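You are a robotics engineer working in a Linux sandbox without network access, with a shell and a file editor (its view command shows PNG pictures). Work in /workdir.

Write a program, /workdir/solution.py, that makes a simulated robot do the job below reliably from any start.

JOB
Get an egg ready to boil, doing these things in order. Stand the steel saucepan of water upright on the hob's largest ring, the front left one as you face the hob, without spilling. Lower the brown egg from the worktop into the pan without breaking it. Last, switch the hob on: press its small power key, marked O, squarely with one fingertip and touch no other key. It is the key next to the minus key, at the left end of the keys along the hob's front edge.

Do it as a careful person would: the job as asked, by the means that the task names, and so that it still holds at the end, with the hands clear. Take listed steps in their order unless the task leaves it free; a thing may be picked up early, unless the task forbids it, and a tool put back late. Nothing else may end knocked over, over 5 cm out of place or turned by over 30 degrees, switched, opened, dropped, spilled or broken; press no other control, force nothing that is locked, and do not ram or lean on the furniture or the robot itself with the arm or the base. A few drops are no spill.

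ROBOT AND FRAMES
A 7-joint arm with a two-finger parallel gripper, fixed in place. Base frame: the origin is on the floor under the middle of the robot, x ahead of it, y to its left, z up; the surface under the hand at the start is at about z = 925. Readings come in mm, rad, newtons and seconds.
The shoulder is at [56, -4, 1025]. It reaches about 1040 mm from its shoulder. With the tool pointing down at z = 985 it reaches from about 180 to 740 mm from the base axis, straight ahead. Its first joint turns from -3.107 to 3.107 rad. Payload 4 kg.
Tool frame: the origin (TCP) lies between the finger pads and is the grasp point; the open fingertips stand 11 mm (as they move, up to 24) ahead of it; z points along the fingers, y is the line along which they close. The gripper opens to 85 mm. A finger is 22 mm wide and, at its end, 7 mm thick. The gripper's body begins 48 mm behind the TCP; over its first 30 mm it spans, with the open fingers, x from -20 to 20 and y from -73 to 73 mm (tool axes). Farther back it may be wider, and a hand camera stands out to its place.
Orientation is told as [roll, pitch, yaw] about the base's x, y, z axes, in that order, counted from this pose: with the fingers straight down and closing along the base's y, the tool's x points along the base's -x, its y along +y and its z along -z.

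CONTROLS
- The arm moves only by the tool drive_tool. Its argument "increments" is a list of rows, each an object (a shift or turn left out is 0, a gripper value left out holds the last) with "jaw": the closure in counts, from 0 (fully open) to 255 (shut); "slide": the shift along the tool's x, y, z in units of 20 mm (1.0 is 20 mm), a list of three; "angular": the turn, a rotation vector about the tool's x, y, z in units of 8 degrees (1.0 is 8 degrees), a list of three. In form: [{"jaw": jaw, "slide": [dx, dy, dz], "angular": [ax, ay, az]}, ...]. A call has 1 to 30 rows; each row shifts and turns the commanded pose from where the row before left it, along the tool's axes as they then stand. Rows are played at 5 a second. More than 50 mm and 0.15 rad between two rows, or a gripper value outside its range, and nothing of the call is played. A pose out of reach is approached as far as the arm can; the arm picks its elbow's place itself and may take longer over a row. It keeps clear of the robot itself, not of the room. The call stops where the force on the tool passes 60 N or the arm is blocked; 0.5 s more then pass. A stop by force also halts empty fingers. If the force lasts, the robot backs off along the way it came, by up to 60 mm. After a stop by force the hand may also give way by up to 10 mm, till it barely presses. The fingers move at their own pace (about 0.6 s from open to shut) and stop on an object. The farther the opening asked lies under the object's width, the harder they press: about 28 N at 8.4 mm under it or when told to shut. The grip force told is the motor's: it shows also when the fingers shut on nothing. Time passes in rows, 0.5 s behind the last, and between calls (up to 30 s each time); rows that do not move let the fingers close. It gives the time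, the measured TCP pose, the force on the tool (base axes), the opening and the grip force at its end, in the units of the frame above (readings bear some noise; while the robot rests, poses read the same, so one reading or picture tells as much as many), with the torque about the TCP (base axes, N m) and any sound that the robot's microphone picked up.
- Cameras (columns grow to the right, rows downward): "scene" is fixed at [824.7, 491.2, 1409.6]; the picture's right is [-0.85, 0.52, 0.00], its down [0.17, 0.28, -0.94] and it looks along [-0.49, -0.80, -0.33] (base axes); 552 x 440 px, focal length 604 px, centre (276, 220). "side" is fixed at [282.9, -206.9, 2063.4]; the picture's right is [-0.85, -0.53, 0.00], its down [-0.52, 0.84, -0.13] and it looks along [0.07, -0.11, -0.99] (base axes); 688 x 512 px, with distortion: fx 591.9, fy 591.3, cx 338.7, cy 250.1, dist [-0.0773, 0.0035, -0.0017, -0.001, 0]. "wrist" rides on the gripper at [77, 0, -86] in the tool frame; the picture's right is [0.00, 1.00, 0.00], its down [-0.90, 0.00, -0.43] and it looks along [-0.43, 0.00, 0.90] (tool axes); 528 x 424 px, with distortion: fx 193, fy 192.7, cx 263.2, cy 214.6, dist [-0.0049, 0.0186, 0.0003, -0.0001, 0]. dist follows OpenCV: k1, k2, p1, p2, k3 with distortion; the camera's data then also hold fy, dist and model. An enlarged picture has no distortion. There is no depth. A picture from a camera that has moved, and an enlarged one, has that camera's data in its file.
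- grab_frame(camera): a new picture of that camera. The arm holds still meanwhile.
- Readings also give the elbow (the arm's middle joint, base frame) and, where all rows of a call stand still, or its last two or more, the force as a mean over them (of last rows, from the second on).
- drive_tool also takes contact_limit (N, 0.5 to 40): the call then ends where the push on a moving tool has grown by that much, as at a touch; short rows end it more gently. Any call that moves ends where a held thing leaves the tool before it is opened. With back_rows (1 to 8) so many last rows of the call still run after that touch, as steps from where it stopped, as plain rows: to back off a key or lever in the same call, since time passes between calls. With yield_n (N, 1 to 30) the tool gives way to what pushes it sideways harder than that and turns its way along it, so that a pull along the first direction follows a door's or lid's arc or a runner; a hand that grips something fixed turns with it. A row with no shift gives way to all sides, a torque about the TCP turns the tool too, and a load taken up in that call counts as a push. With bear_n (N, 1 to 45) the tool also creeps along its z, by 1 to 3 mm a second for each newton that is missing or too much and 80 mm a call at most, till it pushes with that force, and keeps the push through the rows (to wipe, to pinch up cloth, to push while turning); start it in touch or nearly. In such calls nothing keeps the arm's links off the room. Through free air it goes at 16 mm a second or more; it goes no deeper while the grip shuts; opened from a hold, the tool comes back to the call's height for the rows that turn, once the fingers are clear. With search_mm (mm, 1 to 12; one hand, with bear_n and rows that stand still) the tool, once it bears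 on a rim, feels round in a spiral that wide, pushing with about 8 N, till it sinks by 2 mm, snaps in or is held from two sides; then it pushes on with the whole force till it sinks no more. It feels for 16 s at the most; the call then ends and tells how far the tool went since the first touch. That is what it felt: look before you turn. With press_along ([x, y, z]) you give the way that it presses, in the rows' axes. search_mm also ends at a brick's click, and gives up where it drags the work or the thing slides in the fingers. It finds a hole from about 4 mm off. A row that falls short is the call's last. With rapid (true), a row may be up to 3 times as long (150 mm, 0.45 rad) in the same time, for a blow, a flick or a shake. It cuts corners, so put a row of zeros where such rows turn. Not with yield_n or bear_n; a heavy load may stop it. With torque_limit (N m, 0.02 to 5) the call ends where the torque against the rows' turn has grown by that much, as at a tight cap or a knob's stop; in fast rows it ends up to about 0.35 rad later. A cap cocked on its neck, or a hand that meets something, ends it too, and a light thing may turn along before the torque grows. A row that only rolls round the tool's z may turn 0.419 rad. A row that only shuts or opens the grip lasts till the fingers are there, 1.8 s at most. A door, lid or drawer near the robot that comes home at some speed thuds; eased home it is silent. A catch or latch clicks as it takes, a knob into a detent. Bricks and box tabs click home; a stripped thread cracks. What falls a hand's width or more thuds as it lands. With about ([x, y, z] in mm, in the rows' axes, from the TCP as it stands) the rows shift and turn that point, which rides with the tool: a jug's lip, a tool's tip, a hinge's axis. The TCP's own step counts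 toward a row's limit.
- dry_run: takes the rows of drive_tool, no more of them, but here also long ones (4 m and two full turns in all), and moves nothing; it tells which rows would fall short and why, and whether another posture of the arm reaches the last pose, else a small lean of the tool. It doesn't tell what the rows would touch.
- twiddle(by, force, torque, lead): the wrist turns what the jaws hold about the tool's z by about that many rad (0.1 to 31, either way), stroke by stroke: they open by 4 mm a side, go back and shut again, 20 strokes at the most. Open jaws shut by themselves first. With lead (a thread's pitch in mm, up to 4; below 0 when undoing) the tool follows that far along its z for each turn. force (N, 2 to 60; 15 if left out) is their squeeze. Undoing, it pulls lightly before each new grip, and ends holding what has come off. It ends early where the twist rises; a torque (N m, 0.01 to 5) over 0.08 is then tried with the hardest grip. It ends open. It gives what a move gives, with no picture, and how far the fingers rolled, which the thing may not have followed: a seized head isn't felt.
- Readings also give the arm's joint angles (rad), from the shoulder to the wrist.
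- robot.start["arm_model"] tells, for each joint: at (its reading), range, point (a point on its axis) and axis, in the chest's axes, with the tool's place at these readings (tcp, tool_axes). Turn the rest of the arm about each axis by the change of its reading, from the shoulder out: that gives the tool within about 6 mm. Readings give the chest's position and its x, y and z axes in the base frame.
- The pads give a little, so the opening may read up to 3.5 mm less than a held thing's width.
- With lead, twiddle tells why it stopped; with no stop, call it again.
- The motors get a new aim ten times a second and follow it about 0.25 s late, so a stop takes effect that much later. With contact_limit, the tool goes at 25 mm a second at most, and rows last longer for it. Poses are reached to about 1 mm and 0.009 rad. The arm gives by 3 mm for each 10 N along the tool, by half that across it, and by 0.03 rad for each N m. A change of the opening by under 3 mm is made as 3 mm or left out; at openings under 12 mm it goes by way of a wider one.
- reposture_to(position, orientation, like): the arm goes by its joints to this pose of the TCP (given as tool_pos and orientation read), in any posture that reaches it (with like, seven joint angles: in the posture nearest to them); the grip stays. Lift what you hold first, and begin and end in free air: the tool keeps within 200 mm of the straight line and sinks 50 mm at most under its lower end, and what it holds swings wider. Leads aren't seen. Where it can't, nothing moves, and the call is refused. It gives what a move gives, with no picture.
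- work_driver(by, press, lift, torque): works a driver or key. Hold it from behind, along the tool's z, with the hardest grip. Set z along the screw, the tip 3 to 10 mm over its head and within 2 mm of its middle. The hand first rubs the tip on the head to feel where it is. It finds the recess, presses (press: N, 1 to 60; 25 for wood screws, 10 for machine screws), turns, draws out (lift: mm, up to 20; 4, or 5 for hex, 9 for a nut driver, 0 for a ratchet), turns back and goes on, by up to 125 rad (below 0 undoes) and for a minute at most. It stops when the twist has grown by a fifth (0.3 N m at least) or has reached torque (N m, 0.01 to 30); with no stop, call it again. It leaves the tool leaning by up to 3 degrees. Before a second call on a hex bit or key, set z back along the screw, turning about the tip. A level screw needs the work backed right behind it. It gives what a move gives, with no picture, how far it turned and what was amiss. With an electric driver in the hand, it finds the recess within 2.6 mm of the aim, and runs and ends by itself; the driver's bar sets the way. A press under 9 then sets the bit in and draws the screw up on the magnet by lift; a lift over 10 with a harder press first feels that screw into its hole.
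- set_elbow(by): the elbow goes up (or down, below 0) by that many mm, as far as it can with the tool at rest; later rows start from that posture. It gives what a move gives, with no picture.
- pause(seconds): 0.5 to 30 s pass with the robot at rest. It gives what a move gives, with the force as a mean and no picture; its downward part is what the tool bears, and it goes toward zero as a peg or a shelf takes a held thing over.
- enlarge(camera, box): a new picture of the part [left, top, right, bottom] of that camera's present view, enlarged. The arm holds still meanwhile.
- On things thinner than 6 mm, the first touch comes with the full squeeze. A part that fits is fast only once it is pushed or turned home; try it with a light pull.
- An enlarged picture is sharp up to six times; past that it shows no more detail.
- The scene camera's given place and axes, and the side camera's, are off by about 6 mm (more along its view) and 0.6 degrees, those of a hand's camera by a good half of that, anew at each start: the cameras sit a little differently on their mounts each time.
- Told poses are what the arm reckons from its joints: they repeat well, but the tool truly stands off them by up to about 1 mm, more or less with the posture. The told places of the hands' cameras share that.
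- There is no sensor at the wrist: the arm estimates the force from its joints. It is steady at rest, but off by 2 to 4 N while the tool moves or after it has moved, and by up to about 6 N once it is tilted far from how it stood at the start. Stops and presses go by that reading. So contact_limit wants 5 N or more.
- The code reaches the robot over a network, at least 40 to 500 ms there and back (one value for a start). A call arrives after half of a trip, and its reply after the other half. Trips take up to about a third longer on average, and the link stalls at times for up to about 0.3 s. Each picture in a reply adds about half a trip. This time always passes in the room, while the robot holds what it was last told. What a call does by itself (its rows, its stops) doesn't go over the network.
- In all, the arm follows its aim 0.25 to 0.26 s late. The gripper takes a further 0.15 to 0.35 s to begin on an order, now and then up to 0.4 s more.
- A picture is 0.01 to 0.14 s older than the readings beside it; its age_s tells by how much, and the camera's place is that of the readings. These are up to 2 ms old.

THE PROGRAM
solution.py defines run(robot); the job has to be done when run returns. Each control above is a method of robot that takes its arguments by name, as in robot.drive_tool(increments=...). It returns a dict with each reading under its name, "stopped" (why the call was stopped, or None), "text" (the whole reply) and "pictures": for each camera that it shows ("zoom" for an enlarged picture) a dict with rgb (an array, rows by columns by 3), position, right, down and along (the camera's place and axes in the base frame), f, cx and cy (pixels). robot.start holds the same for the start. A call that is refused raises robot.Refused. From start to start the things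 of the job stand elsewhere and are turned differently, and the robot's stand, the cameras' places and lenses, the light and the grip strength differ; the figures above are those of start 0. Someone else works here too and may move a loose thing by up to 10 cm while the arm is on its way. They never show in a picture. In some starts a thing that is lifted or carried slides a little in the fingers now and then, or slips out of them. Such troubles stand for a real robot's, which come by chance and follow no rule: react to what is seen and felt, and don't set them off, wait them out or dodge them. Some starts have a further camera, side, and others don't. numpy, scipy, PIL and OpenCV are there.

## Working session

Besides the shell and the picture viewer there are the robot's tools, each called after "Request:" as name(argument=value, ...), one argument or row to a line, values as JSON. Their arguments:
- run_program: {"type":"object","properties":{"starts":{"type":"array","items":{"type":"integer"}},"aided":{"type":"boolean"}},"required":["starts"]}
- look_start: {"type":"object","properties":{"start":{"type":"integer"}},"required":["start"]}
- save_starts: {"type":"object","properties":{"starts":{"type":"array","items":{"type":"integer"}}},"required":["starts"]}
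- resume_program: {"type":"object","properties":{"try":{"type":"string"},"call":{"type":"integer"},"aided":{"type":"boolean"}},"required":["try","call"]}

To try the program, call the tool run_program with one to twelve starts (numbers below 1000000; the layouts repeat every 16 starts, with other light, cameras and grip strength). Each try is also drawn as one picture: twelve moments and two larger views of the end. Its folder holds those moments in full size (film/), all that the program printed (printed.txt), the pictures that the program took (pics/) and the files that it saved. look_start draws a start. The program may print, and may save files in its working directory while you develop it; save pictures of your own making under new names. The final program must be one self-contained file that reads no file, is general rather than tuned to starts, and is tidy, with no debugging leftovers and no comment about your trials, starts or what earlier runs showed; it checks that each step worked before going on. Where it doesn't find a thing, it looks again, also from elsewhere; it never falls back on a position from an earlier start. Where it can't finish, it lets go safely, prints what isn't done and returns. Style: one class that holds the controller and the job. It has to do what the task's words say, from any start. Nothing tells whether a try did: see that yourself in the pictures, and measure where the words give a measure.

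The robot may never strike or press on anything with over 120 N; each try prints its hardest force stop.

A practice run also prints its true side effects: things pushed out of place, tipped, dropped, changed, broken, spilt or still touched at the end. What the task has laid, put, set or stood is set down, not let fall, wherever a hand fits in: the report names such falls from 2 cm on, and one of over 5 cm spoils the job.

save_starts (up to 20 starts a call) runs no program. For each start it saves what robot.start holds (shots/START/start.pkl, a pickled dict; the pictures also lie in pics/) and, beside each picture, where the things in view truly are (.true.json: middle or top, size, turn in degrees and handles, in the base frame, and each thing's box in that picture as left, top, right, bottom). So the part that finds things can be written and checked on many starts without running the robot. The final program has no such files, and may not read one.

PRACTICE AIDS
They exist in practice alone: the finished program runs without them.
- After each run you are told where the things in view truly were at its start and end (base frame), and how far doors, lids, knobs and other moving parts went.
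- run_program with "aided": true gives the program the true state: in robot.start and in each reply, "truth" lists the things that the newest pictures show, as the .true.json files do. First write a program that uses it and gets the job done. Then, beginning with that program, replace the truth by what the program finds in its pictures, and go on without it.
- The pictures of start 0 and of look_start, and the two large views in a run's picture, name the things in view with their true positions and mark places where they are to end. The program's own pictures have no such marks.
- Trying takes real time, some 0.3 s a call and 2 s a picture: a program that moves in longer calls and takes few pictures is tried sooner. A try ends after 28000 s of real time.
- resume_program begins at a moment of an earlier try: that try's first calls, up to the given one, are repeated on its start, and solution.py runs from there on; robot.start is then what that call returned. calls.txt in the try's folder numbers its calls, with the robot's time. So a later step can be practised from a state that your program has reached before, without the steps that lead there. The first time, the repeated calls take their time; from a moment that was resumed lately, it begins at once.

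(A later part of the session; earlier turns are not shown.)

```bash
cd /workdir; cat main.py
```

```text
"""Stand the saucepan on the hob's largest ring, lower the egg into it and switch the hob on.

Lengths are in mm and angles in rad.  Points of a level plane are complex numbers.  The hob's
frame has its origin in the largest ring, its real axis to the right and its imaginary axis
towards the wall.  A pose is [x, y, z, heading, lean x, lean y]: the heading is that of the
tool's x, and the lean tells which way and how far the fingers point away from straight down.
"""
import cv2
import numpy as np
from scipy.optimize import least_squares
from scipy.signal import fftconvolve
from scipy.spatial.transform import Rotation

# The hob and the furniture around it, in the hob's frame.
WORKTOP_Z = 925.0
HOB_Z = 931.0
RINGS = ((0j, 105.0), (208j, 75.0), (297 - 10j, 75.0), (297 + 198j, 90.0))
POWER_KEY = 17.4 - 168.3j
KEY_STEPS = (0, 40, 80, 140, 180, 220, 260)
KEY_TOP_Z = 932.5
FRONT_EDGE = -272.0
BACK_EDGE = 335.0
CUPBOARD_FRONT = 5.0
APPLIANCE_CORNER = -360 + 105j

# The saucepan and the egg.
PAN_RADIUS = 85.0
RIM_RADIUS = 83.5
PAN_HEIGHT = 90.0
PAN_FLOOR = 4.0
WALL_FLARE = 0.055
HANDLE_END = 237.0
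EGG_AXES = np.array([27.5, 20.5, 20.5])

# The hand.
CAMERA_AT = np.array([77.0, 0.0, -86.0])
SIGHT = np.array([-0.13, 0.0, 0.99])
WRIST_RADIUS = 70.0
MAX_TWIST = 2.55
FULL_OPENING = 85.0
TRAVEL_Z = 1100.0
RIM_GRIP_RADIUS = 81.5
RIM_GRIP_DEPTH = 20.0
EGG_GRIP_ABOVE = 9.0


class EggCook:
    """Holds the arm's controller, what the cameras found, and the job."""

    def __init__(self, robot):
        self.robot = robot
        self.state = robot.start
        self.clicks = 0
        self.load = None
        self.mount = np.zeros(6)
        self.hob_origin = self.hob_right = None
        self.pan = self.handle = self.egg = self.egg_axis = None
        model = robot.start["arm_model"]
        joints = np.array(model["point"])
        chest = np.array(robot.start["chest position"])
        self.shoulder = chest + [joints[0, 0], joints[0, 1], joints[1, 2]]
        self.hand_length = np.linalg.norm(np.array(model["tcp"]) - joints[5])
        self.reach = np.linalg.norm(joints[[3, 5]] - joints[[1, 3]], axis=1).sum() - 12
        self.aim = self.measured()

    # ------------------------------------------------------------------ geometry

    @staticmethod
    def wrap(angle):
        return (angle + np.pi) % (2 * np.pi) - np.pi

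    @staticmethod
    def points(xy, z):
        xy, z = np.broadcast_arrays(xy, z)
        return np.stack([xy.real, xy.imag, z], -1)

    @staticmethod
    def flat(points):
        return points[..., 0] + 1j * points[..., 1]

    @staticmethod
    def pose(xy, z, heading, lean=0j):
        xy, z, heading, lean = np.broadcast_arrays(xy, z, heading, lean)
        return np.stack([xy.real, xy.imag, z, heading, lean.real, lean.imag], -1)

    @staticmethod
    def axes(pose):
        turn = Rotation.from_rotvec([pose[5], -pose[4], 0]) * Rotation.from_euler("z", pose[3])
        return turn.as_matrix() @ np.diag([1.0, -1.0, -1.0])

    def from_hob(self, place):
        return self.hob_origin + self.hob_right * place

    def to_hob(self, xy):
        return (xy - self.hob_origin) / self.hob_right

    def outward(self, xy):
        """The level direction from the shoulder to a place."""
        way = xy - self.flat(self.shoulder)
        return way / np.abs(way)

    def wrist(self, poses):
        lean = poses[..., 4] + 1j * poses[..., 5]
        back = self.points(-lean * np.sinc(np.abs(lean) / np.pi), np.cos(np.abs(lean)))
        return poses[..., :3] + self.hand_length * back

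    def twist(self, poses):
        """About the angle of the last joint: the heading against the arm's own direction."""
        return self.wrap(poses[..., 3] - np.angle(self.outward(self.flat(self.wrist(poses)))))

    def leeway(self, poses):
        """How far the wrist stays from the end of its reach, its stop and the wall cupboards."""
        wrist = self.wrist(poses)
        room = np.minimum(self.reach - np.linalg.norm(wrist - self.shoulder, axis=-1),
                          100 * (MAX_TWIST - np.abs(self.twist(poses))))
        if self.hob_origin is None:
            return room
        return np.minimum(room, CUPBOARD_FRONT - WRIST_RADIUS - self.to_hob(self.flat(wrist)).imag)

    def least_lean(self, make, toward):
        """The poses make(lean) for the smallest lean in that direction that the arm can take."""
        for angle in np.arange(0, 0.9, 0.02):
            poses = make(angle * toward)
            if np.min(self.leeway(poses)) >= 0:
                return poses
        raise RuntimeError("a place is out of the arm's reach")

    # ------------------------------------------------------------------ controller

    def call(self, name, **arguments):
        reply = getattr(self.robot, name)(**arguments)
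        self.clicks += "click" in str(reply.get("heard", ""))
        if "tool_pos" in reply:
            self.state = reply
        return reply

    def measured(self):
        turn = Rotation.from_euler("xyz", self.state["orientation"]).as_matrix()
        axes = turn @ np.diag([-1.0, 1.0, -1.0])
        lean = self.flat(axes[:, 2]) / np.sinc(np.arccos(np.clip(-axes[2, 2], -1, 1)) / np.pi)
        side = Rotation.from_rotvec([-lean.imag, lean.real, 0]).apply(axes[:, 0])
        return np.array([*self.state["tool_pos"], np.angle(self.flat(side)), lean.real, lean.imag])

    def follow(self, poses, **options):
        """Plays one row for each pose.  Returns why the arm stopped short, or None."""
        for first in range(0, len(poses), 30):
            rows = []
            aim = self.aim
            for pose in poses[first:first + 30]:
                axes = self.axes(aim)
                turn = Rotation.from_matrix(axes.T @ self.axes(pose)).as_rotvec()
                rows.append({"slide": (axes.T @ (pose[:3] - aim[:3]) / 20).tolist(),
                             "angular": (turn / np.radians(8)).tolist()})
                aim = pose
            stopped = self.call("drive_tool", increments=rows, **options)["stopped"]
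            self.aim = self.measured() if stopped else np.array(aim)
            if stopped:
                return stopped
        return None

    def line(self, start, goal, step):
        """Poses along a straight line, turning the way that keeps the last joint off its stop."""
        change = goal - start
        swing = np.angle(self.outward(self.flat(self.wrist(goal)))
                         / self.outward(self.flat(self.wrist(start))))
        change[3] = swing + self.twist(goal) - self.twist(start)
        turn = abs(change[3]) + np.hypot(change[4], change[5])
        count = int(np.ceil(max(np.linalg.norm(change[:3]) / step, turn / 0.13, 1)))
        return start + np.arange(1, count + 1)[:, None] / count * change

    def move(self, goal, step=30.0, **options):
        return self.follow(self.line(self.aim, goal, step), **options)

    def go(self, goal, step=30.0):
        """A move through free air, which has to arrive."""
        for _ in range(3):
            stopped = self.move(goal, step)
            error = self.measured() - goal
            error[3] = self.wrap(error[3])
            if np.linalg.norm(error[:3]) < 2 and np.abs(error[3:]).max() < 0.014:
                return
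            if stopped:
                raise RuntimeError(stopped)
            self.aim = self.measured()
        if np.linalg.norm(error[:3]) > 6:
            raise RuntimeError("the arm does not get to where it is sent")

    def raised(self, pose, z):
        """That pose at least at height z, leaning outward as far as the reach calls for."""
        xy, lean = self.flat(pose), pose[4] + 1j * pose[5]
        return self.least_lean(lambda more: self.pose(xy, max(z, pose[2]), pose[3], lean + more),
                               self.outward(xy))

    def travel(self, goal):
        """Goes to a pose over the top of all that stands on the worktop."""
        if self.aim[2] < TRAVEL_Z - 1:
            self.go(self.raised(self.aim, TRAVEL_Z))
        if goal[2] < TRAVEL_Z - 1:
            self.go(self.raised(goal, TRAVEL_Z))
        self.go(goal)

    def grip(self, opening):
        """Asks for an opening and returns the one that the fingers come to."""
        jaw = int(np.clip(round(255 * (1 - opening / FULL_OPENING)), 0, 255))
        self.call("drive_tool", increments=[{"jaw": jaw}] * 4)
        return self.state["opening"]

    def lift_force(self):
        """The upward force on the tool at rest."""
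        self.call("pause", seconds=0.5)
        return self.state["ft_force"][2]

    def unwind(self):
        """Puts the elbow up and the last joint in the middle of its range."""
        xy = self.flat(self.aim)
        heading = float(np.angle(self.outward(xy)))
        try:
            self.call("reposture_to", position=self.aim[:3].tolist(),
                      orientation=[0.0, 0.0, float(self.wrap(heading + np.pi))],
                      like=[heading, 0.2, 0.0, 1.1, 0.0, 1.9, 0.0])
            self.aim = self.measured()
        except self.robot.Refused:
            turn = -self.state["joint angles"][6] * np.linspace(0, 1, 30)[:, None]
            self.follow(self.aim + turn * [0, 0, 0, 1, 0, 0])

    # ------------------------------------------------------------------ cameras

    def view(self, picture, on_hand):
        """A picture with its camera's data, in the form that the finders use."""
        rgb = cv2.GaussianBlur(picture["rgb"].astype(np.float32), (0, 0), 0.6)
        return {"log": np.log(rgb + 8), "on_hand": on_hand,
                "position": np.array(picture["position"], float),
                "axes": np.array([picture[name] for name in ("right", "down", "along")], float),
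                "focal": np.array([picture["f"], picture.get("fy", picture["f"])]),
                "centre": np.array([picture["cx"], picture["cy"]]),
                "dist": np.array(picture.get("dist", np.zeros(5)), float)}

    def snap(self, camera="wrist"):
        picture = self.call("grab_frame", camera=camera)["pictures"][camera]
        return self.view(picture, camera == "wrist")

    def placed(self, view, mount=None):
        """The camera's place and axes, corrected for how it sits on the hand."""
        if not view["on_hand"]:
            return view["position"], view["axes"]
        mount = self.mount if mount is None else mount
        return (view["position"] + mount[:3] @ view["axes"],
                Rotation.from_rotvec(mount[3:]).as_matrix() @ view["axes"])

    def sample(self, view, image, points):
        """The image's values where these points show, and which of them are in plain view."""
        position, axes = self.placed(view)
        local = (points - position) @ axes.T
        x, y = np.moveaxis(local[..., :2] / np.maximum(local[..., 2:], 1), -1, 0)
        k1, k2, p1, p2, k3 = view["dist"]
        r2 = x * x + y * y
        gain = 1 + r2 * (k1 + r2 * (k2 + r2 * k3))
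        bent = np.stack([x * gain + 2 * p1 * x * y + p2 * (r2 + 2 * x * x),
                         y * gain + 2 * p2 * x * y + p1 * (r2 + 2 * y * y)], -1)
        pixels = np.clip(view["centre"] + view["focal"] * bent, -9, 9999).astype(np.float32)
        seen = (pixels > 3).all(-1) & (pixels < np.array(image.shape[1::-1]) - 4).all(-1)
        seen &= r2 < (3.3 if view["on_hand"] else 1.0)
        if view["on_hand"]:
            gap = self.state["opening"] / FULL_OPENING
            inner = 0.36 * gap - 0.06
            edge = 0.08 + 0.06 * (1 - gap) + np.clip(np.abs(x) - inner - 0.2, 0, 0.25)
            seen &= (y < 0.68) & ((np.abs(x) < inner) | (y < edge))
        return cv2.remap(image, pixels, None, cv2.INTER_LINEAR, None, cv2.BORDER_REPLICATE), seen

    def look_at(self, xy, z, distance, turn=0.0):
        """Takes the hand's camera over a place and returns its picture."""
        away = self.outward(xy)
        if self.hob_origin is not None:
            away = np.sqrt(away / (1j * self.hob_right)) * 1j * self.hob_right

        def make(lean):
            pose = self.pose(xy, z, np.angle(away) + turn, lean)
            pose[:3] -= self.axes(pose) @ (distance * SIGHT + CAMERA_AT)
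            pose[2] = max(pose[2], TRAVEL_Z)
            return pose

        self.travel(self.least_lean(make, away))
        return self.snap()

    @staticmethod
    def grid(low, high, cell):
        return (np.arange(low.real, high.real, cell)[None, :]
                + 1j * np.arange(low.imag, high.imag, cell)[:, None])

    @staticmethod
    def offsets(radius, cell):
        steps = cell * np.arange(-int(radius / cell), int(radius / cell) + 1)
        return steps[None, :] + 1j * steps[:, None]

    @staticmethod
    def peaks(score, count, apart):
        """The indices of the highest separate maxima."""
        top = score >= cv2.dilate(score, np.ones((apart, apart), np.uint8))
        order = np.argsort(-score[top])[:count]
        return [tuple(index) for index in np.argwhere(top)[order]]

    @staticmethod
    def crest(profiles, steps):
        """Where each profile is highest, between its samples, and how high."""
        index = np.clip(profiles.argmax(1), 1, len(steps) - 2)
        before, top, after = (profiles[np.arange(len(index)), index + k] for k in (-1, 0, 1))
        shift = np.clip(0.5 * (after - before) / np.maximum(2 * top - before - after, 1e-6), -1, 1)
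        return steps[index] + shift * (steps[1] - steps[0]), top

    # ------------------------------------------------------------------ finding the hob

    @staticmethod
    def markings(view):
        """How much each pixel looks like thin, bright print on dark glass."""
        grey = view["log"].mean(2)
        ground = cv2.morphologyEx(grey, cv2.MORPH_OPEN, np.ones((7, 7), np.uint8))
        return grey - ground

    def spot_hob(self, view):
        """Searches a picture for the pattern of rings.  Returns (score, origin, right)."""
        cell = 5.0
        grid = self.grid(-1300 - 1300j, 1300 + 1300j, cell)
        lines = cv2.GaussianBlur(np.clip(self.markings(view) / 0.4, 0, 1), (0, 0), 0.8)
        lines, seen = self.sample(view, lines, self.points(grid, HOB_Z))
        offsets = np.abs(self.offsets(135, cell))
        fits = []
        for _, radius in RINGS:
            band, wide = (np.exp(-0.5 * ((offsets - radius) / width) ** 2) for width in (4, 11))
            fit = fftconvolve(lines * seen, band / band.sum() - wide / wide.sum(), "same")
            fits.append(fit.astype(np.float32))
        near = [cv2.dilate(fit, np.ones((3, 3), np.uint8)) for fit in fits]
        best = (0.0, None, None)
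        for right in np.exp(1j * np.radians(np.arange(0, 360, 2))):
            score = fits[0].copy()
            for (centre, _), fit in zip(RINGS[1:], near[1:]):
                shift = -centre * right / cell
                score += np.roll(fit, (round(shift.imag), round(shift.real)), (0, 1))
            score *= ((grid / right).imag > -FRONT_EDGE) & (np.abs(grid) < 1000)
            if score.max() > best[0]:
< truncated lines 341-463 >
...pe) ** 2).sum(2) + 0.08 ** 2) * seen
        offsets = self.offsets(92, cell)
        band = np.exp(-0.5 * ((np.abs(offsets) - RIM_RADIUS) / 2) ** 2)
        score = fftconvolve(edges, band * np.exp(-2j * np.angle(offsets)) / band.sum(), "same").real
        score = (score * (np.abs(grid - near) < within)).astype(np.float32)
        fits = [self.fit_rim(view, grid[index], foot_z)
                for index in self.peaks(score, 4, 9) if score[index] > 0.15]
        return [fit for fit in fits if fit[1] > 0.65]

    def see_pan(self, view, near, within):
        """Notes the pan and its handle if the picture shows them standing on the worktop."""
        for centre, _ in self.spot_pan(view, WORKTOP_Z, near, within):
            handle, clarity = self.fit_handle(view, centre, WORKTOP_Z)
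            if clarity > 0.3 and FRONT_EDGE < self.to_hob(centre).imag < BACK_EDGE:
                self.pan, self.handle = centre, handle
                return True
        return False

    def search_places(self, last):
        """Where to look for a loose thing, and with what turn of the hand."""
        if last is not None:
            yield last, 0.0
            yield last, 0.9
        for place, turn in ((-400 - 100j, 0.0), (-280 - 130j, -0.9), (-540 - 100j, 0.9),
                            (-680 - 150j, 0.0), (-100 - 100j, 0.0), (250 - 150j, 0.0)):
            yield self.from_hob(place), turn

    def find_pan(self):
        """Finds the pan, and looks a second time from right above it."""
        for place, turn in self.search_places(self.pan):
            if self.see_pan(self.look_at(place, WORKTOP_Z + 45, 320, turn), place, 330):
                if abs(self.pan - place) < 40:
                    return
                if self.see_pan(self.look_at(self.pan, WORKTOP_Z + 45, 320), self.pan, 130):
                    return
        raise RuntimeError("the saucepan was not found")

    # ------------------------------------------------------------------ finding the egg

    @staticmethod
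    def brownness(view):
        return view["log"] @ np.array([1.0, -0.3, -0.7], np.float32)

    def fit_egg(self, view, centre, z):
        """Fits the egg's outline near a centre.  Returns (centre, long axis) or None."""
        position, _ = self.placed(view)
        brown = self.brownness(view)
        around = np.linspace(0, 2 * np.pi, 48, endpoint=False)
        steps = np.arange(11, 38, 0.5)

        def misses(guess, rays):
            frame = Rotation.from_euler("z", guess[2]).as_matrix() / (EGG_AXES * guess[3])
            start, ways = (position - [guess[0], guess[1], z]) @ frame, rays @ frame
            gap = np.linalg.norm(np.cross(start, ways), axis=1) / np.linalg.norm(ways, axis=1)
            return (gap - 1) * EGG_AXES[1]

        for _ in range(2):
            middle = self.points(centre, z)
            sides = np.linalg.svd((middle - position)[None])[2][1:]
            spokes = np.c_[np.cos(around), np.sin(around)] @ sides
            values, seen = self.sample(view, brown, middle + spokes[:, None] * steps[:, None])
            fall = cv2.GaussianBlur(-np.gradient(values, axis=1), (9, 1), 1.5)
            radius, _ = self.crest(fall, steps)
            seen = (seen | (steps > radius[:, None] + 2)).all(1)
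            if seen.sum() < 36:
                return None
            rays = (middle + spokes * radius[:, None] - position)[seen]
            fit = min((least_squares(misses, [centre.real, centre.imag, angle, 1.0], args=(rays,),
                                     loss="cauchy", x_scale=[1, 1, 0.1, 0.05])
                       for angle in (0.0, 1.0, 2.0)), key=lambda result: result.cost)
            centre = complex(*fit.x[:2])
        if abs(fit.x[3] - 1) > 0.15 or np.mean(np.abs(fit.fun) < 1.5) < 0.7:
            return None
        return centre, np.exp(1j * fit.x[2])

    def brown_spots(self, view, z, near, within):
        """The places of egg-sized patches that are browner than their surroundings."""
        cell = 2.0
        span = (within + 50) * (1 + 1j)
        grid = self.grid(near - span, near + span, cell)
        brown, seen = self.sample(view, self.brownness(view), self.points(grid, z))
        distance = np.abs(self.offsets(46, cell))
        means = []
        for mask in (distance < 16, (distance > 34) & (distance < 46)):
            share = fftconvolve(seen, mask / mask.sum(), "same")
            means.append(fftconvolve(brown * seen, mask / mask.sum(), "same") / np.maximum(share, 0.01))
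            seen_enough = share > 0.3
        score = ((means[0] - means[1]) * seen * seen_enough * (np.abs(grid - near) < within))
        score = score.astype(np.float32)
        return [grid[index] for index in self.peaks(score, 6, 15) if score[index] > 0.12]

    def see_egg(self, view, near, within):
        """Notes the egg if the picture shows it lying on the worktop."""
        z = WORKTOP_Z + EGG_AXES[2]
        for spot in self.brown_spots(view, z, near, within):
            place = self.to_hob(spot)
            if not FRONT_EDGE - 5 < place.imag < APPLIANCE_CORNER.imag + 40:
                continue
            if self.pan is not None and abs(spot - self.pan) < PAN_RADIUS + 10:
                continue
            found = self.fit_egg(view, spot, z)
            if found:
                self.egg, self.egg_axis = found
                return True
        return False

    def find_egg(self):
        for place, turn in self.search_places(self.egg):
            if self.see_egg(self.look_at(place, WORKTOP_Z, 330, turn), place, 330):
                return
        raise RuntimeError("the egg was not found")

    # ------------------------------------------------------------------ the saucepan

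    @staticmethod
    def appliance_gap(places):
        """The distance to the wall and to the back strip where the kettle and the jars stand."""
        past = places - APPLIANCE_CORNER
        outside = np.hypot(np.maximum(past.real, 0), np.maximum(-past.imag, 0))
        inside = np.minimum(np.maximum(past.real, -past.imag), 0)
        return np.minimum(outside + inside, BACK_EDGE - places.imag)

    def rim_grip(self, centre, side, hand, pitch, z):
        """The pose that pinches the pan's wall on that side, with the camera to that hand."""
        heading = side * 1j * hand
        return self.pose(centre + RIM_GRIP_RADIUS * side, z, np.angle(heading),
                         pitch * heading - WALL_FLARE * side)

    def plan_carry(self):
        """Chooses the grip on the rim, a low way round the egg, and the turn for the handle."""
        start, egg = self.to_hob(self.pan), self.to_hob(self.egg)
        handle = self.handle / self.hob_right
        t = np.linspace(0, 1, 25)
        bends = (start / 2 + self.grid(-300 - 300j, 301 + 301j, 30.0)).reshape(-1, 1)
        paths = (1 - t) ** 2 * start + 2 * t * (1 - t) * bends

        def crowding(gap, wanted):
            least = np.minimum(gap[..., 0] - 1, 12)
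            return (0.1 * (np.maximum(wanted - gap, 0) ** 2).mean(-1)
                    + 1e4 * (gap.min(-1) < least))

        egg_cost = crowding(np.abs(paths - egg) - PAN_RADIUS - EGG_AXES[0], 70)
        path_cost = (0.2 * np.abs(np.diff(paths)).sum(1) + np.minimum(egg_cost, 2000)
                     + crowding(self.appliance_gap(paths) - PAN_RADIUS, 40)
                     + crowding(paths.imag - FRONT_EDGE - 50, 50))
        sides, hands, pitches = (each.reshape(-1, 1) for each in np.meshgrid(
            np.exp(1j * np.radians(np.arange(0, 360, 10))), [1, -1], [0.0, 0.25, 0.5]))
        from_handle = np.angle(handle / sides)[:, 0]
        grip_cost = (200 * pitches[:, 0] + 12 * np.abs(np.abs(from_handle) - 1.2)
                     + 1e4 * (np.abs(from_handle) < np.where(from_handle * hands[:, 0] > 0, 1.3, 0.7)))
        best = None
        for turn in np.radians(np.arange(-150, 151, 15)):
            end = handle * np.exp(1j * turn)
            end_cost = (15 * abs(turn) + 1e4 * (abs(np.angle(end / POWER_KEY)) < 1.15)
                        + 60 * max(-end.imag, 0)
                        + 3 * max(150 - np.abs(end * np.linspace(100, HANDLE_END, 8) - egg).min(), 0))
            for begin in (0.0, 0.5):
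                spin = np.exp(1j * turn * np.clip((t - begin) / (1 - begin), 0, 1))
                gap = np.minimum(*(self.appliance_gap(paths + reach * handle * spin)
                                   for reach in (160, HANDLE_END))) - 11
                cost = path_cost + crowding(gap, 40)
                way = cost.argmin()
                over_egg = egg_cost[way] >= 2000
                z = WORKTOP_Z + PAN_HEIGHT - RIM_GRIP_DEPTH + (65 if over_egg else 28)
                poses = self.rim_grip(self.from_hob(paths[way]), sides * spin * self.hob_right,
                                      hands, pitches, z)
                leeway = self.leeway(poses).min(1)
                total = (cost[way] + end_cost + grip_cost + 1e4 * (leeway < 0)
                         + 1.5 * np.maximum(25 - leeway, 0))
                grip = total.argmin()
                if best is None or total[grip] < best[0]:
                    best = total[grip], poses[grip], end * self.hob_right
        if best[0] >= 1e4:
            raise RuntimeError("there is no clear way for the saucepan")
        return best[1:]

    def take_pan(self, foot_z):
        """Pinches the rim.  Returns the poses of the carry, or None if it has to be tried anew."""
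        carry, end_handle = self.plan_carry()
        hold = carry[0].copy()
        hold[2] = foot_z + PAN_HEIGHT - RIM_GRIP_DEPTH
        self.travel(self.raised(hold, TRAVEL_Z))
        view = self.snap()
        egg = self.egg
        self.see_egg(view, egg, 130)
        sightings = self.spot_pan(view, foot_z, self.pan, 130)
        if not sightings or abs(sightings[0][0] - self.pan) > 8 or abs(self.egg - egg) > 15:
            return None
        self.grip(48)
        above = hold + [0, 0, RIM_GRIP_DEPTH + 35, 0, 0, 0]
        self.go(above)
        if self.move(hold, 5, contact_limit=8) is None and 1.5 < self.grip(0) < 12:
            self.load = "pan"
            return carry, end_handle
        self.grip(48)
        self.go(above)
        return None

    def set_pan_down(self, foot_z):
        """Lowers the pan till it stands, lets go and lifts the fingers out."""
        down = self.aim.copy()
        down[2] = foot_z + PAN_HEIGHT - RIM_GRIP_DEPTH
        self.move(down, 2, contact_limit=14)
        self.grip(20)
        self.grip(48)
        self.load = None
        self.aim = self.measured()
        self.go(self.raised(self.aim, foot_z + PAN_HEIGHT + 40), 10)

    def carry_pan(self, carry):
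        """Lifts the pan, takes it to the ring and sets it down."""
        stopped = self.move(carry[0], 4)
        self.snap()
        if not stopped:
            stopped = self.follow(carry[1:13], contact_limit=15)
        self.snap()
        if not stopped:
            stopped = self.follow(carry[13:], contact_limit=15)
        self.snap()
        self.set_pan_down(HOB_Z)

    def stand_pan(self):
        for _ in range(6):
            self.grip(FULL_OPENING)
            self.find_pan()
            if self.egg is None:
                self.find_egg()
            taken = self.take_pan(WORKTOP_Z)
            if taken is None:
                continue
            self.carry_pan(taken[0])
            self.grip(FULL_OPENING)
            view = self.look_at(self.hob_origin, HOB_Z + 45, 280)
            sightings = self.spot_pan(view, HOB_Z, self.hob_origin, 100)
            if sightings and abs(sightings[0][0] - self.hob_origin) < 15:
                self.pan, self.handle = sightings[0][0], taken[1]
                return
        raise RuntimeError("the saucepan could not be set on the ring")

    # ------------------------------------------------------------------ the egg

    def take_egg(self):
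        z = WORKTOP_Z + EGG_AXES[2] + EGG_GRIP_ABOVE
        options = [self.pose(self.egg, z, np.angle(sign * self.egg_axis)) for sign in (1, -1)]
        hold = min(options, key=lambda pose: abs(self.twist(pose)))
        self.travel(hold + [0, 0, 75, 0, 0, 0])
        before, axis = self.egg, self.egg_axis
        if not self.see_egg(self.snap(), before, 130) or abs(self.egg - before) > 10:
            return False
        hold = self.pose(self.egg, z, hold[3] + np.angle((self.egg_axis / axis) ** 2) / 2)
        self.grip(68)
        self.go(hold + [0, 0, 45, 0, 0, 0])
        if self.move(hold, 4, contact_limit=6) is None:
            self.snap()
            self.grip(46)
            if 37.5 < self.grip(34.5) < 45:
                self.load = "egg"
                return True
        self.grip(68)
        return False

    def lower_egg(self):
        for _ in range(6):
            self.grip(FULL_OPENING)
            self.find_egg()
            if not self.take_egg():
                continue
            self.go(self.aim + [0, 0, 15, 0, 0, 0], 5)
            self.snap()
            away = self.outward(self.pan)
            z = HOB_Z + PAN_FLOOR + EGG_AXES[2] + EGG_GRIP_ABOVE

            def make(lean):
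                rest = self.pose(self.pan + 45 * lean, z, np.angle(away), lean)
                back = np.r_[-self.axes(rest)[:, 2] / np.cos(abs(lean)), 0, 0, 0]
                return np.array([rest + rise * back for rise in (105, 15, -8)])

            over, low, deep = self.least_lean(make, away)
            self.go(self.raised(self.aim, over[2] + 25), 20)
            self.go(self.raised(over, over[2] + 25), 20)
            self.go(over)
            self.snap()
            self.move(low, 5, contact_limit=7)
            self.snap()
            self.move(deep, 1, contact_limit=5)
            self.snap()
            self.grip(50)
            self.load = None
            self.go(over, 10)
            self.grip(FULL_OPENING)
            self.look_at(self.pan, HOB_Z + 45, 280)
            return
        raise RuntimeError("the egg could not be put into the pan")

    # ------------------------------------------------------------------ the power key

    def switch_on(self):
        key = self.from_hob(POWER_KEY)
        self.look_at(key, HOB_Z, 200)
        opening = self.grip(40)
        xy = self.from_hob(POWER_KEY - 1j * (opening / 2 + 3.5))
        touch = self.pose(xy, KEY_TOP_Z + 21, np.angle(self.hob_right))
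        self.travel(touch + [0, 0, 30, 0, 0, 0])
        self.go(touch + [0, 0, 7, 0, 0, 0], 6)
        self.snap()
        clicks = self.clicks
        self.move(touch - [0, 0, 10, 0, 0, 0], 1, contact_limit=7)
        self.go(touch + [0, 0, 30, 0, 0, 0])
        if self.clicks == clicks:
            raise RuntimeError("the power key did not click")

    # ------------------------------------------------------------------ the job

    def work(self):
        self.unwind()
        self.find_hob()
        self.stand_pan()
        self.lower_egg()
        self.switch_on()
        self.go(self.raised(self.aim, TRAVEL_Z + 50))


def run(robot):
    EggCook(robot).work()
```

```bash
cd /workdir; cat dev.py; cat tmp/ld.py; cat tmp/mont.py; ls runs; ls runs/010_start6
```

```text
import pickle as _pk, traceback as _tb
_LOG = open('log.txt', 'w')
def _f(x):
    if isinstance(x, (complex, np.complexfloating)):
        return '(%.1f,%.1f)' % (x.real, x.imag) if abs(x) > 1.01 else '<%.1f>' % np.degrees(np.angle(x))
    if isinstance(x, (float, np.floating)): return '%.2f' % x
    if isinstance(x, dict): return 'view'
    if isinstance(x, np.ndarray): return str(np.round(x, 2).tolist()) if x.size <= 6 else 'arr%s' % (x.shape,)
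    if isinstance(x, (list, tuple)): return '[' + ' '.join(map(_f, x)) + ']'
    return str(x)
def log(*a):
    _LOG.write(' '.join(map(_f, a)) + '\n'); _LOG.flush()
class Dev(EggCook):
    T = {}; n = 0; k = 0
    def call(self, name, **a):
        r = super().call(name, **a); self.k += 1
        for t in r.get('truth') or []: self.T[t['name']] = t
        if name != 'grab_frame' and name != 'enlarge':
            o = {k: v for k, v in a.items() if k in ('contact_limit', 'back_rows')}
            rows = a.get('increments', [])
            log('  #%d' % self.k, name[:5], len(rows), rows[0].get('jaw', '') if rows else '', str(o) if o else '', 't', r.get('t'), self.measured(), 'F', r.get('ft_force'), 'op', r.get('opening'), r.get('grip_force'), 'j4/7', r['joint angles'][3], r['joint angles'][6], 'STOP ' + r['stopped'][:90] if r['stopped'] else '')
        if 'heard' in r: log('  HEARD', r['heard'], self.k)
        if r.get('pictures'):
            pic = list(r['pictures'].values())[0]; self.n += 1
            seen = [t['name'] for t in r.get('truth') or []]
            _pk.dump(dict(pic=pic, cam=a.get('camera'), T=dict(self.T), seen=seen, state={k: v for k, v in self.state.items() if k not in ('pictures',)}, mount=self.mount, hob=(self.hob_origin, self.hob_right), pan=self.pan, egg=self.egg, load=self.load, by=[f.name for f in _tb.extract_stack()[-8:-1] if f.name != 'w']), open('p%02d.pkl' % self.n, 'wb'))
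            cv2.imwrite('p%02d.jpg' % self.n, pic['rgb'][:, :, ::-1])
            tr = ''
            if 'saucepan' in seen:
                p = self.T['saucepan']; y = np.exp(1j * np.radians(p['yaw']))
                tr += ' pan %s %s tilt %s z %s' % (_f(complex(*p['centre'][:2]) - 76 * y), p['yaw'], p['tilt'], p['foot_top_z'][0])
            if 'egg' in seen:
                p = self.T['egg']; tr += ' egg %s %s' % (p['centre'], p['yaw'])
            log('  #%d PIC %d' % (self.k, self.n), tr)
        return r
def _wrapm(name, show):
    f = getattr(EggCook, name, None)
    if f is None: return
    def w(self, *a, **k):
        r = f(self, *a, **k)
        log(name, '->', r, *[getattr(self, s, None) for s in show])
        return r
    setattr(Dev, name, w)
for _n, _s in dict(spot_hob=[], fit_hob=['hob_origin', 'hob_right', 'mount'], see_pan=['pan', 'handle'], spot_pan=[], fit_handle=[], see_egg=['egg', 'egg_axis'], plan_carry=[], take_pan=[], take_egg=[], carry_pan=[], held_pan=[], held_egg=[], egg_in_pan=[], key_offset=[], stand_pan=[], lower_egg=[], switch_on=[]).items(): _wrapm(_n, _s)
def run(robot):
    try: Dev(robot).work()
    except Exception:
        log(_tb.format_exc()); print(_tb.format_exc()[-400:])
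import sys,pickle,glob,time,types,os; sys.path[:0]=['/workdir','/workdir/tmp']
import numpy as np, cv2, main
_S=pickle.load(open('/workdir/shots/0/start.pkl','rb'))
def load(f):
    d=pickle.load(open(f,'rb'));c=main.EggCook(types.SimpleNamespace(start=_S));c.state=d['state'];c.mount=d['mount'];c.hob_origin,c.hob_right=d['hob'];c.pan=d['pan'];c.egg=d['egg'];c.aim=c.measured()
    v=c.view(d['pic'],d['cam']=='wrist');T=d['T']
    if 'saucepan' in T:
        p=T['saucepan'];d['th']=np.exp(1j*np.radians(p['yaw']));d['tpan']=complex(*p['centre'][:2])-76*d['th'];d['tfoot']=p['foot_top_z'][0];d['tilt']=p['tilt']
    if 'egg' in T:
        d['tegg']=complex(*T['egg']['centre'][:2]);d['teggz']=T['egg']['centre'][2];d['tax']=np.exp(1j*np.radians(T['egg']['yaw']))
    return c,v,d
import cv2,numpy as np,sys,os
d=sys.argv[1];cols=int(sys.argv[2]);names=sys.argv[3:]
W=min(690,2000//cols);H=int(W*424/528)
ims=[]
for n in names:
    im=cv2.resize(cv2.imread(os.path.join(d,n if n.endswith(('.png','.jpg')) else n+'.png')),(W,H),interpolation=cv2.INTER_AREA);cv2.putText(im,n[-24:],(4,16),0,0.55,(0,255,255),1);ims.append(im)
while len(ims)%cols: ims.append(np.zeros_like(ims[0]))
cv2.imwrite('/workdir/tmp/a.png',np.vstack([np.hstack(ims[i:i+cols]) for i in range(0,len(ims),cols)]))
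003_start10
004_start10
005_start10
006_start0
007_start11
008_start11
009_start4
010_start0
010_start1
010_start10
010_start13
010_start14
010_start15
010_start2
010_start3
010_start4
010_start5
010_start6
010_start7
calls.txt
film
film.png
log.txt
p01.jpg
p01.pkl
p02.jpg
p02.pkl
p03.jpg
p03.pkl
p04.jpg
p04.pkl
p05.jpg
p05.pkl
p06.jpg
p06.pkl
p07.jpg
p07.pkl
p08.jpg
p08.pkl
p09.jpg
p09.pkl
p10.jpg
p10.pkl
p11.jpg
p11.pkl
p12.jpg
p12.pkl
p13.jpg
p13.pkl
pics
printed.txt
solution.py
```

```bash
cd /workdir; sed -n 338,466p main.py
```

```text
            score *= ((grid / right).imag > -FRONT_EDGE) & (np.abs(grid) < 1000)
            if score.max() > best[0]:
                best = (score.max(), grid.flat[score.argmax()], right)
        return best

    def ring_rays(self, view, window):
        """Rays, in the camera's axes, to the rings' lines near where they are expected."""
        lines = self.markings(view)
        steps = np.arange(-window, window + 0.1, 0.5)
        around = np.exp(1j * np.linspace(0, 2 * np.pi, 90, endpoint=False))
        position, axes = self.placed(view)
        found = []
        for centre, radius in RINGS:
            places = self.from_hob(centre + around[:, None] * (radius + steps))
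            profiles, seen = self.sample(view, lines, self.points(places, HOB_Z))
            shift, height = self.crest(cv2.GaussianBlur(profiles, (9, 1), 2), steps)
            good = seen.all(1) & (height > 0.25) & (np.abs(shift) < window - 1)
            points = self.points(self.from_hob(centre + around * (radius + shift)), HOB_Z)
            found.append((points[good] - position) @ axes.T)
        return found

    def fit_hob(self, views):
        """Fits the hob's place and the camera's seat on the hand to the rings in these views.
        Returns whether the rings bear the fit out."""
        spread = np.array([3, 3, 3, 0.005, 0.005, 0.005])

        def misses(guess, rays):
            origin, right = complex(*guess[:2]), np.exp(1j * guess[2])
            result = []
            for view, per_ring in zip(views, rays):
                position, axes = self.placed(view, guess[3:] * spread)
                for (centre, radius), local in zip(RINGS, per_ring):
                    way = local @ axes
                    hit = self.flat(position + way * (HOB_Z - position[2]) / way[:, 2:])
                    result.append(np.abs(hit - origin - right * centre) - radius)
            return np.concatenate(result + [guess[3:]])

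        for window, scale in ((24, 4.0), (10, 1.0), (5, 0.5)):
            rays = [self.ring_rays(view, window) for view in views]
            guess = np.r_[self.hob_origin.real, self.hob_origin.imag, np.angle(self.hob_right),
                          self.mount / spread]
            fit = least_squares(misses, guess, args=(rays,), loss="cauchy", f_scale=scale,
                                x_scale=[1, 1, 0.005] + [0.3] * 6)
            self.hob_origin, self.hob_right = complex(*fit.x[:2]), np.exp(1j * fit.x[2])
            self.mount = fit.x[3:] * spread
        counts = np.array([[len(local) for local in per_ring] for per_ring in rays])
        return (counts[:, 0].min() > 45 and counts[:, 1:].sum(1).min() > 30
                and np.median(np.abs(fit.fun)) < 0.8)

    def hob_sightings(self):
        """Likely places of the hob: first from where the arm stands, then looking around."""
        views = [self.view(picture, name == "wrist")
                 for name, picture in self.robot.start["pictures"].items()]
        yield from sorted(map(self.spot_hob, views), key=lambda sighting: -sighting[0])
        home = self.pose(self.flat(self.robot_start()), self.robot_start()[2], 0.0)
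        for swing in (0.0, -0.6, 0.6, -1.2, 1.2):
            way = self.outward(self.flat(home)) * np.exp(1j * swing)
            self.hob_origin = None
            self.go(self.pose(self.flat(self.shoulder) + 400 * way, home[2], np.angle(way), 0.6 * way))
            yield self.spot_hob(self.snap())

    def robot_start(self):
        return np.array(self.robot.start["tool_pos"])

    def find_hob(self):
        """Finds the hob, and calibrates the hand's camera on its rings."""
        for score, origin, right in self.hob_sightings():
            if score < 0.15:
                continue
            self.hob_origin, self.hob_right, self.mount = origin, right, np.zeros(6)
            views = []
            for place, turn in ((60 + 20j, 0.0), (40 - 30j, 1.4), (60 - 30j, -1.4)):
                views.append(self.look_at(self.from_hob(place), HOB_Z, 300, turn))
                if len(views) == 1:
                    _, self.hob_origin, self.hob_right = self.spot_hob(views[0])
                if self.hob_origin is None or not self.fit_hob(views):
                    break
            else:
                return
        raise RuntimeError("the hob was not found")

    # ------------------------------------------------------------------ finding the pan

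    def fit_rim(self, view, centre, foot_z):
        """Fits the rim near a centre.  Returns the centre and the share of the rim that fits."""
        around = np.exp(1j * np.linspace(0, 2 * np.pi, 120, endpoint=False))
        for window in (9, 7):
            steps = np.arange(-window, window + 0.1, 0.5)
            places = centre + around[:, None] * (RIM_RADIUS + steps)
            values, seen = self.sample(view, view["log"], self.points(places, foot_z + PAN_HEIGHT))
            slope = np.linalg.norm(np.gradient(values, 0.5, axis=1), axis=2)
            shift, height = self.crest(cv2.GaussianBlur(slope, (21, 1), 3.5), steps)
            seen = seen.all(1)
            if seen.sum() < 40:
                return centre, 0.0
            edge = (centre + around * (RIM_RADIUS + shift))[seen]
            fit = least_squares(lambda c: np.abs(edge - complex(*c[:2])) - c[2],
                                [centre.real, centre.imag, RIM_RADIUS], loss="cauchy", f_scale=2,
                                bounds=([-np.inf, -np.inf, RIM_RADIUS - 1], [np.inf, np.inf, RIM_RADIUS + 2]))
            centre = complex(*fit.x[:2])
        return centre, np.mean((np.abs(fit.fun) < 3) & (height[seen] > 0.03))

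    def fit_handle(self, view, centre, foot_z):
        """The direction in which a dark rod leaves the pan, and how clearly it does."""
        ways = np.exp(1j * np.radians(np.arange(0, 360, 1.0)))
        along = np.arange(110, HANDLE_END - 8, 6.0)
        grey = view["log"].mean(2)
        strips = []
        for aside in (-19, -6, 0, 6, 19):
            places = centre + ways[:, None] * (along + 1j * aside)
            strips.append(self.sample(view, grey, self.points(places, foot_z + 82 + 0.125 * along)))
        values, seen = map(np.array, zip(*strips))
        contrast = np.minimum(values[0], values[4]) - values[1:4].mean(0)
        score = (np.clip(contrast, 0, 1.2) * seen.all(0)).mean(1)
        score = np.convolve(np.tile(score, 3), np.ones(3) / 3, "same")[360:720]
        return ways[score.argmax()], score.max()

    def spot_pan(self, view, foot_z, near, within):
        """Searches a picture for the pan's rim.  Returns (centre, share that fits), best first."""
        cell = 2.0
        span = (within + 100) * (1 + 1j)
        grid = self.grid(near - span, near + span, cell)
        values, seen = self.sample(view, view["log"], self.points(grid, foot_z + PAN_HEIGHT))
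        slope = np.gradient(values, axis=1) + 1j * np.gradient(values, axis=0)
        edges = (slope ** 2).sum(2) / ((np.abs(slope) ** 2).sum(2) + 0.08 ** 2) * seen
        offsets = self.offsets(92, cell)
        band = np.exp(-0.5 * ((np.abs(offsets) - RIM_RADIUS) / 2) ** 2)
        score = fftconvolve(edges, band * np.exp(-2j * np.angle(offsets)) / band.sum(), "same").real
        score = (score * (np.abs(grid - near) < within)).astype(np.float32)
```

```bash
cd /workdir; cat runs/010_start6/log.txt | cut -c1-260; python3 tmp/mont.py runs/010_start6 4 p0{5,6,7,8,9}.jpg p1{0,1,2}.jpg
```

```text
  #1 repos 0   t 7.30 [285.9, -244.6, 1238.4, -0.83, 0.0, 0.0] F [1.50 -0.40 -0.80] op 85.10 0.10 j4/7 1.15 0.00 
spot_hob -> [0.44 (290.0,-625.0) <-134.0>]
spot_hob -> [0.32 (290.0,-660.0) <-136.0>]
spot_hob -> [0.90 (285.0,-650.0) <-136.0>]
  #2 drive 14   t 12.10 [214.1, -634.7, 1130.3, -1.05, 0.11, -0.19] F [-0.10 -1.00 -1.30] op 85.10 0.10 j4/7 0.47 0.33 
  #3 PIC 1  pan (491.8,-217.1) -40.0 tilt 0 z 925.0 egg [316.0, -329.0, 945.0] 34.0
spot_hob -> [0.47 (300.0,-650.0) <-136.0>]
fit_hob -> True (294.5,-645.2) <-135.2> [-0.0, -0.05, 9.68, 0.0, -0.0, -0.0]
  #4 drive 12   t 15.90 [189.0, -629.9, 1137.9, 0.36, 0.1, -0.18] F [0.10 2.40 -1.60] op 85.10 0.10 j4/7 0.44 1.73 
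  #5 PIC 2  pan (491.8,-217.1) -40.0 tilt 0 z 925.0 egg [316.0, -329.0, 945.0] 34.0
fit_hob -> True (292.1,-646.3) <-134.7> [2.88, -0.11, 9.66, 0.0, -0.0, 0.01]
  #6 drive 22   t 21.30 [238.7, -611.2, 1139.1, -2.45, 0.09, -0.16] F [3.20 -1.70 -2.10] op 85.10 0.00 j4/7 0.47 -1.08 
  #7 PIC 3  pan (491.8,-217.1) -40.0 tilt 0 z 925.0 egg [316.0, -329.0, 945.0] 34.0
fit_hob -> True (292.2,-646.9) <-134.9> [3.2, -0.33, 9.8, 0.0, -0.0, 0.0]
  #8 drive 4 0  t 23.10 [238.5, -611.2, 1139.0, -2.45, 0.09, -0.16] F [3.30 -1.80 -2.00] op 85.10 0.00 j4/7 0.47 -1.08 
  #9 drive 15   t 26.70 [476.6, -270.8, 1201.6, -0.68, -0.0, -0.01] F [1.60 -0.90 -1.70] op 85.10 0.20 j4/7 0.67 -0.11 
  #10 PIC 4  pan (491.8,-217.1) -40.0 tilt 0 z 925.0 egg [316.0, -329.0, 945.0] 34.0
spot_pan -> [[(493.0,-216.2) 0.95] [(348.7,-572.1) 0.96]]
fit_handle -> [<-41.0> 0.66]
see_pan -> True (493.0,-216.2) <-41.0>
  #11 drive 3   t 28.40 [464.4, -195.8, 1201.4, -0.63, -0.0, -0.0] F [2.50 -1.90 -0.80] op 85.10 0.10 j4/7 0.91 -0.19 
  #12 PIC 5  pan (491.8,-217.1) -40.0 tilt 0 z 925.0 egg [316.0, -329.0, 945.0] 34.0
spot_pan -> [[(492.0,-215.8) 0.97]]
fit_handle -> [<130.0> 0.20]
see_pan -> False (493.0,-216.2) <-41.0>
  #13 drive 9   t 31.10 [402.3, -322.5, 1201.7, -1.7, -0.0, 0.0] F [1.10 2.50 -3.30] op 85.10 0.00 j4/7 0.81 -0.90 
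  #14 PIC 6  pan (491.8,-217.1) -40.0 tilt 0 z 925.0 egg [316.0, -329.0, 945.0] 34.0
spot_pan -> [[(492.3,-215.2) 0.90]]
fit_handle -> [<-40.0> 1.12]
see_pan -> True (492.3,-215.2) <-40.0>
  #15 drive 9   t 33.90 [463.4, -194.5, 1202.3, -0.62, 0.0, -0.01] F [2.10 0.00 -2.20] op 85.10 0.00 j4/7 0.92 -0.19 
  #16 PIC 7  pan (491.8,-217.1) -40.0 tilt 0 z 925.0 egg [316.0, -329.0, 945.0] 34.0
spot_pan -> [[(491.6,-216.0) 0.98]]
fit_handle -> [<129.0> 0.20]
see_pan -> False (492.3,-215.2) <-40.0>
  #17 drive 8   t 36.40 [561.5, -200.5, 1200.6, 0.34, 0.03, -0.02] F [0.50 -0.70 0.50] op 85.10 0.00 j4/7 0.45 0.68 
  #18 PIC 8  pan (491.8,-217.1) -40.0 tilt 0 z 925.0 egg [316.0, -329.0, 945.0] 34.0
spot_pan -> [[(491.8,-216.6) 0.94]]
fit_handle -> [<-40.0> 0.92]
see_pan -> True (491.8,-216.6) <-40.0>
  #19 drive 8   t 39.00 [462.7, -196.1, 1201.7, -0.62, 0.0, -0.01] F [2.90 0.70 -1.60] op 85.10 0.00 j4/7 0.92 -0.18 
  #20 PIC 9  pan (491.8,-217.1) -40.0 tilt 0 z 925.0 egg [316.0, -329.0, 945.0] 34.0
spot_pan -> [[(491.6,-215.5) 0.97]]
fit_handle -> [<130.0> 0.20]
see_pan -> False (491.8,-216.6) <-40.0>
  #21 drive 8   t 41.50 [617.0, -36.9, 1198.1, -0.44, 0.07, -0.04] F [0.30 0.00 -1.00] op 85.10 0.10 j4/7 0.41 -0.40 
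  #22 PIC 10  pan (491.8,-217.1) -40.0 tilt 0 z 925.0 egg [316.0, -329.0, 945.0] 34.0
spot_pan -> [[(491.9,-215.8) 0.95]]
fit_handle -> [<-39.0> 0.47]
see_pan -> True (491.9,-215.8) <-39.0>
  #23 drive 8   t 44.00 [462.3, -195.8, 1202.0, -0.62, 0.0, 0.0] F [1.50 -0.10 -0.80] op 85.10 0.00 j4/7 0.92 -0.19 
  #24 PIC 11  pan (491.8,-217.1) -40.0 tilt 0 z 925.0 egg [316.0, -329.0, 945.0] 34.0
spot_pan -> [[(491.7,-215.6) 0.97]]
fit_handle -> [<130.0> 0.20]
see_pan -> False (491.9,-215.8) <-39.0>
  #25 drive 12   t 47.30 [270.9, -476.9, 1202.8, -0.96, -0.0, -0.0] F [2.40 1.70 0.30] op 85.10 0.00 j4/7 0.49 0.23 
  #26 drive 1   t 48.10 [271.8, -475.8, 1200.5, -0.96, -0.0, -0.0] F [3.00 0.30 -0.60] op 85.10 0.00 j4/7 0.52 0.22 
  #27 PIC 12  pan (491.8,-217.1) -40.0 tilt 0 z 925.0 egg [316.0, -329.0, 945.0] 34.0
spot_pan -> [[(298.7,-623.3) 0.71]]
fit_handle -> [<99.0> 0.23]
see_pan -> False (491.9,-215.8) <-39.0>
  #28 drive 12   t 51.50 [-24.9, -625.4, 1181.3, -1.21, 0.1, -0.26] F [1.70 0.70 -1.20] op 85.10 0.20 j4/7 0.43 0.54 
  #29 PIC 13  pan (491.8,-217.1) -40.0 tilt 0 z 925.0 egg [316.0, -329.0, 945.0] 34.0
spot_pan -> []
see_pan -> False (491.9,-215.8) <-39.0>
Traceback (most recent call last):
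  File "solution.py", line 833, in run
    try: Dev(robot).work()
         ~~~~~~~~~~~~~~~^^
  File "solution.py", line 778, in work
    self.stand_pan()
    ~~~~~~~~~~~~~~^^
  File "solution.py", line 827, in w
    r = f(self, *a, **k)
  File "solution.py", line 686, in stand_pan
    self.find_pan()
    ~~~~~~~~~~~~~^^
  File "solution.py", line 497, in find_pan
    raise RuntimeError("the saucepan was not found")
RuntimeError: the saucepan was not found
```

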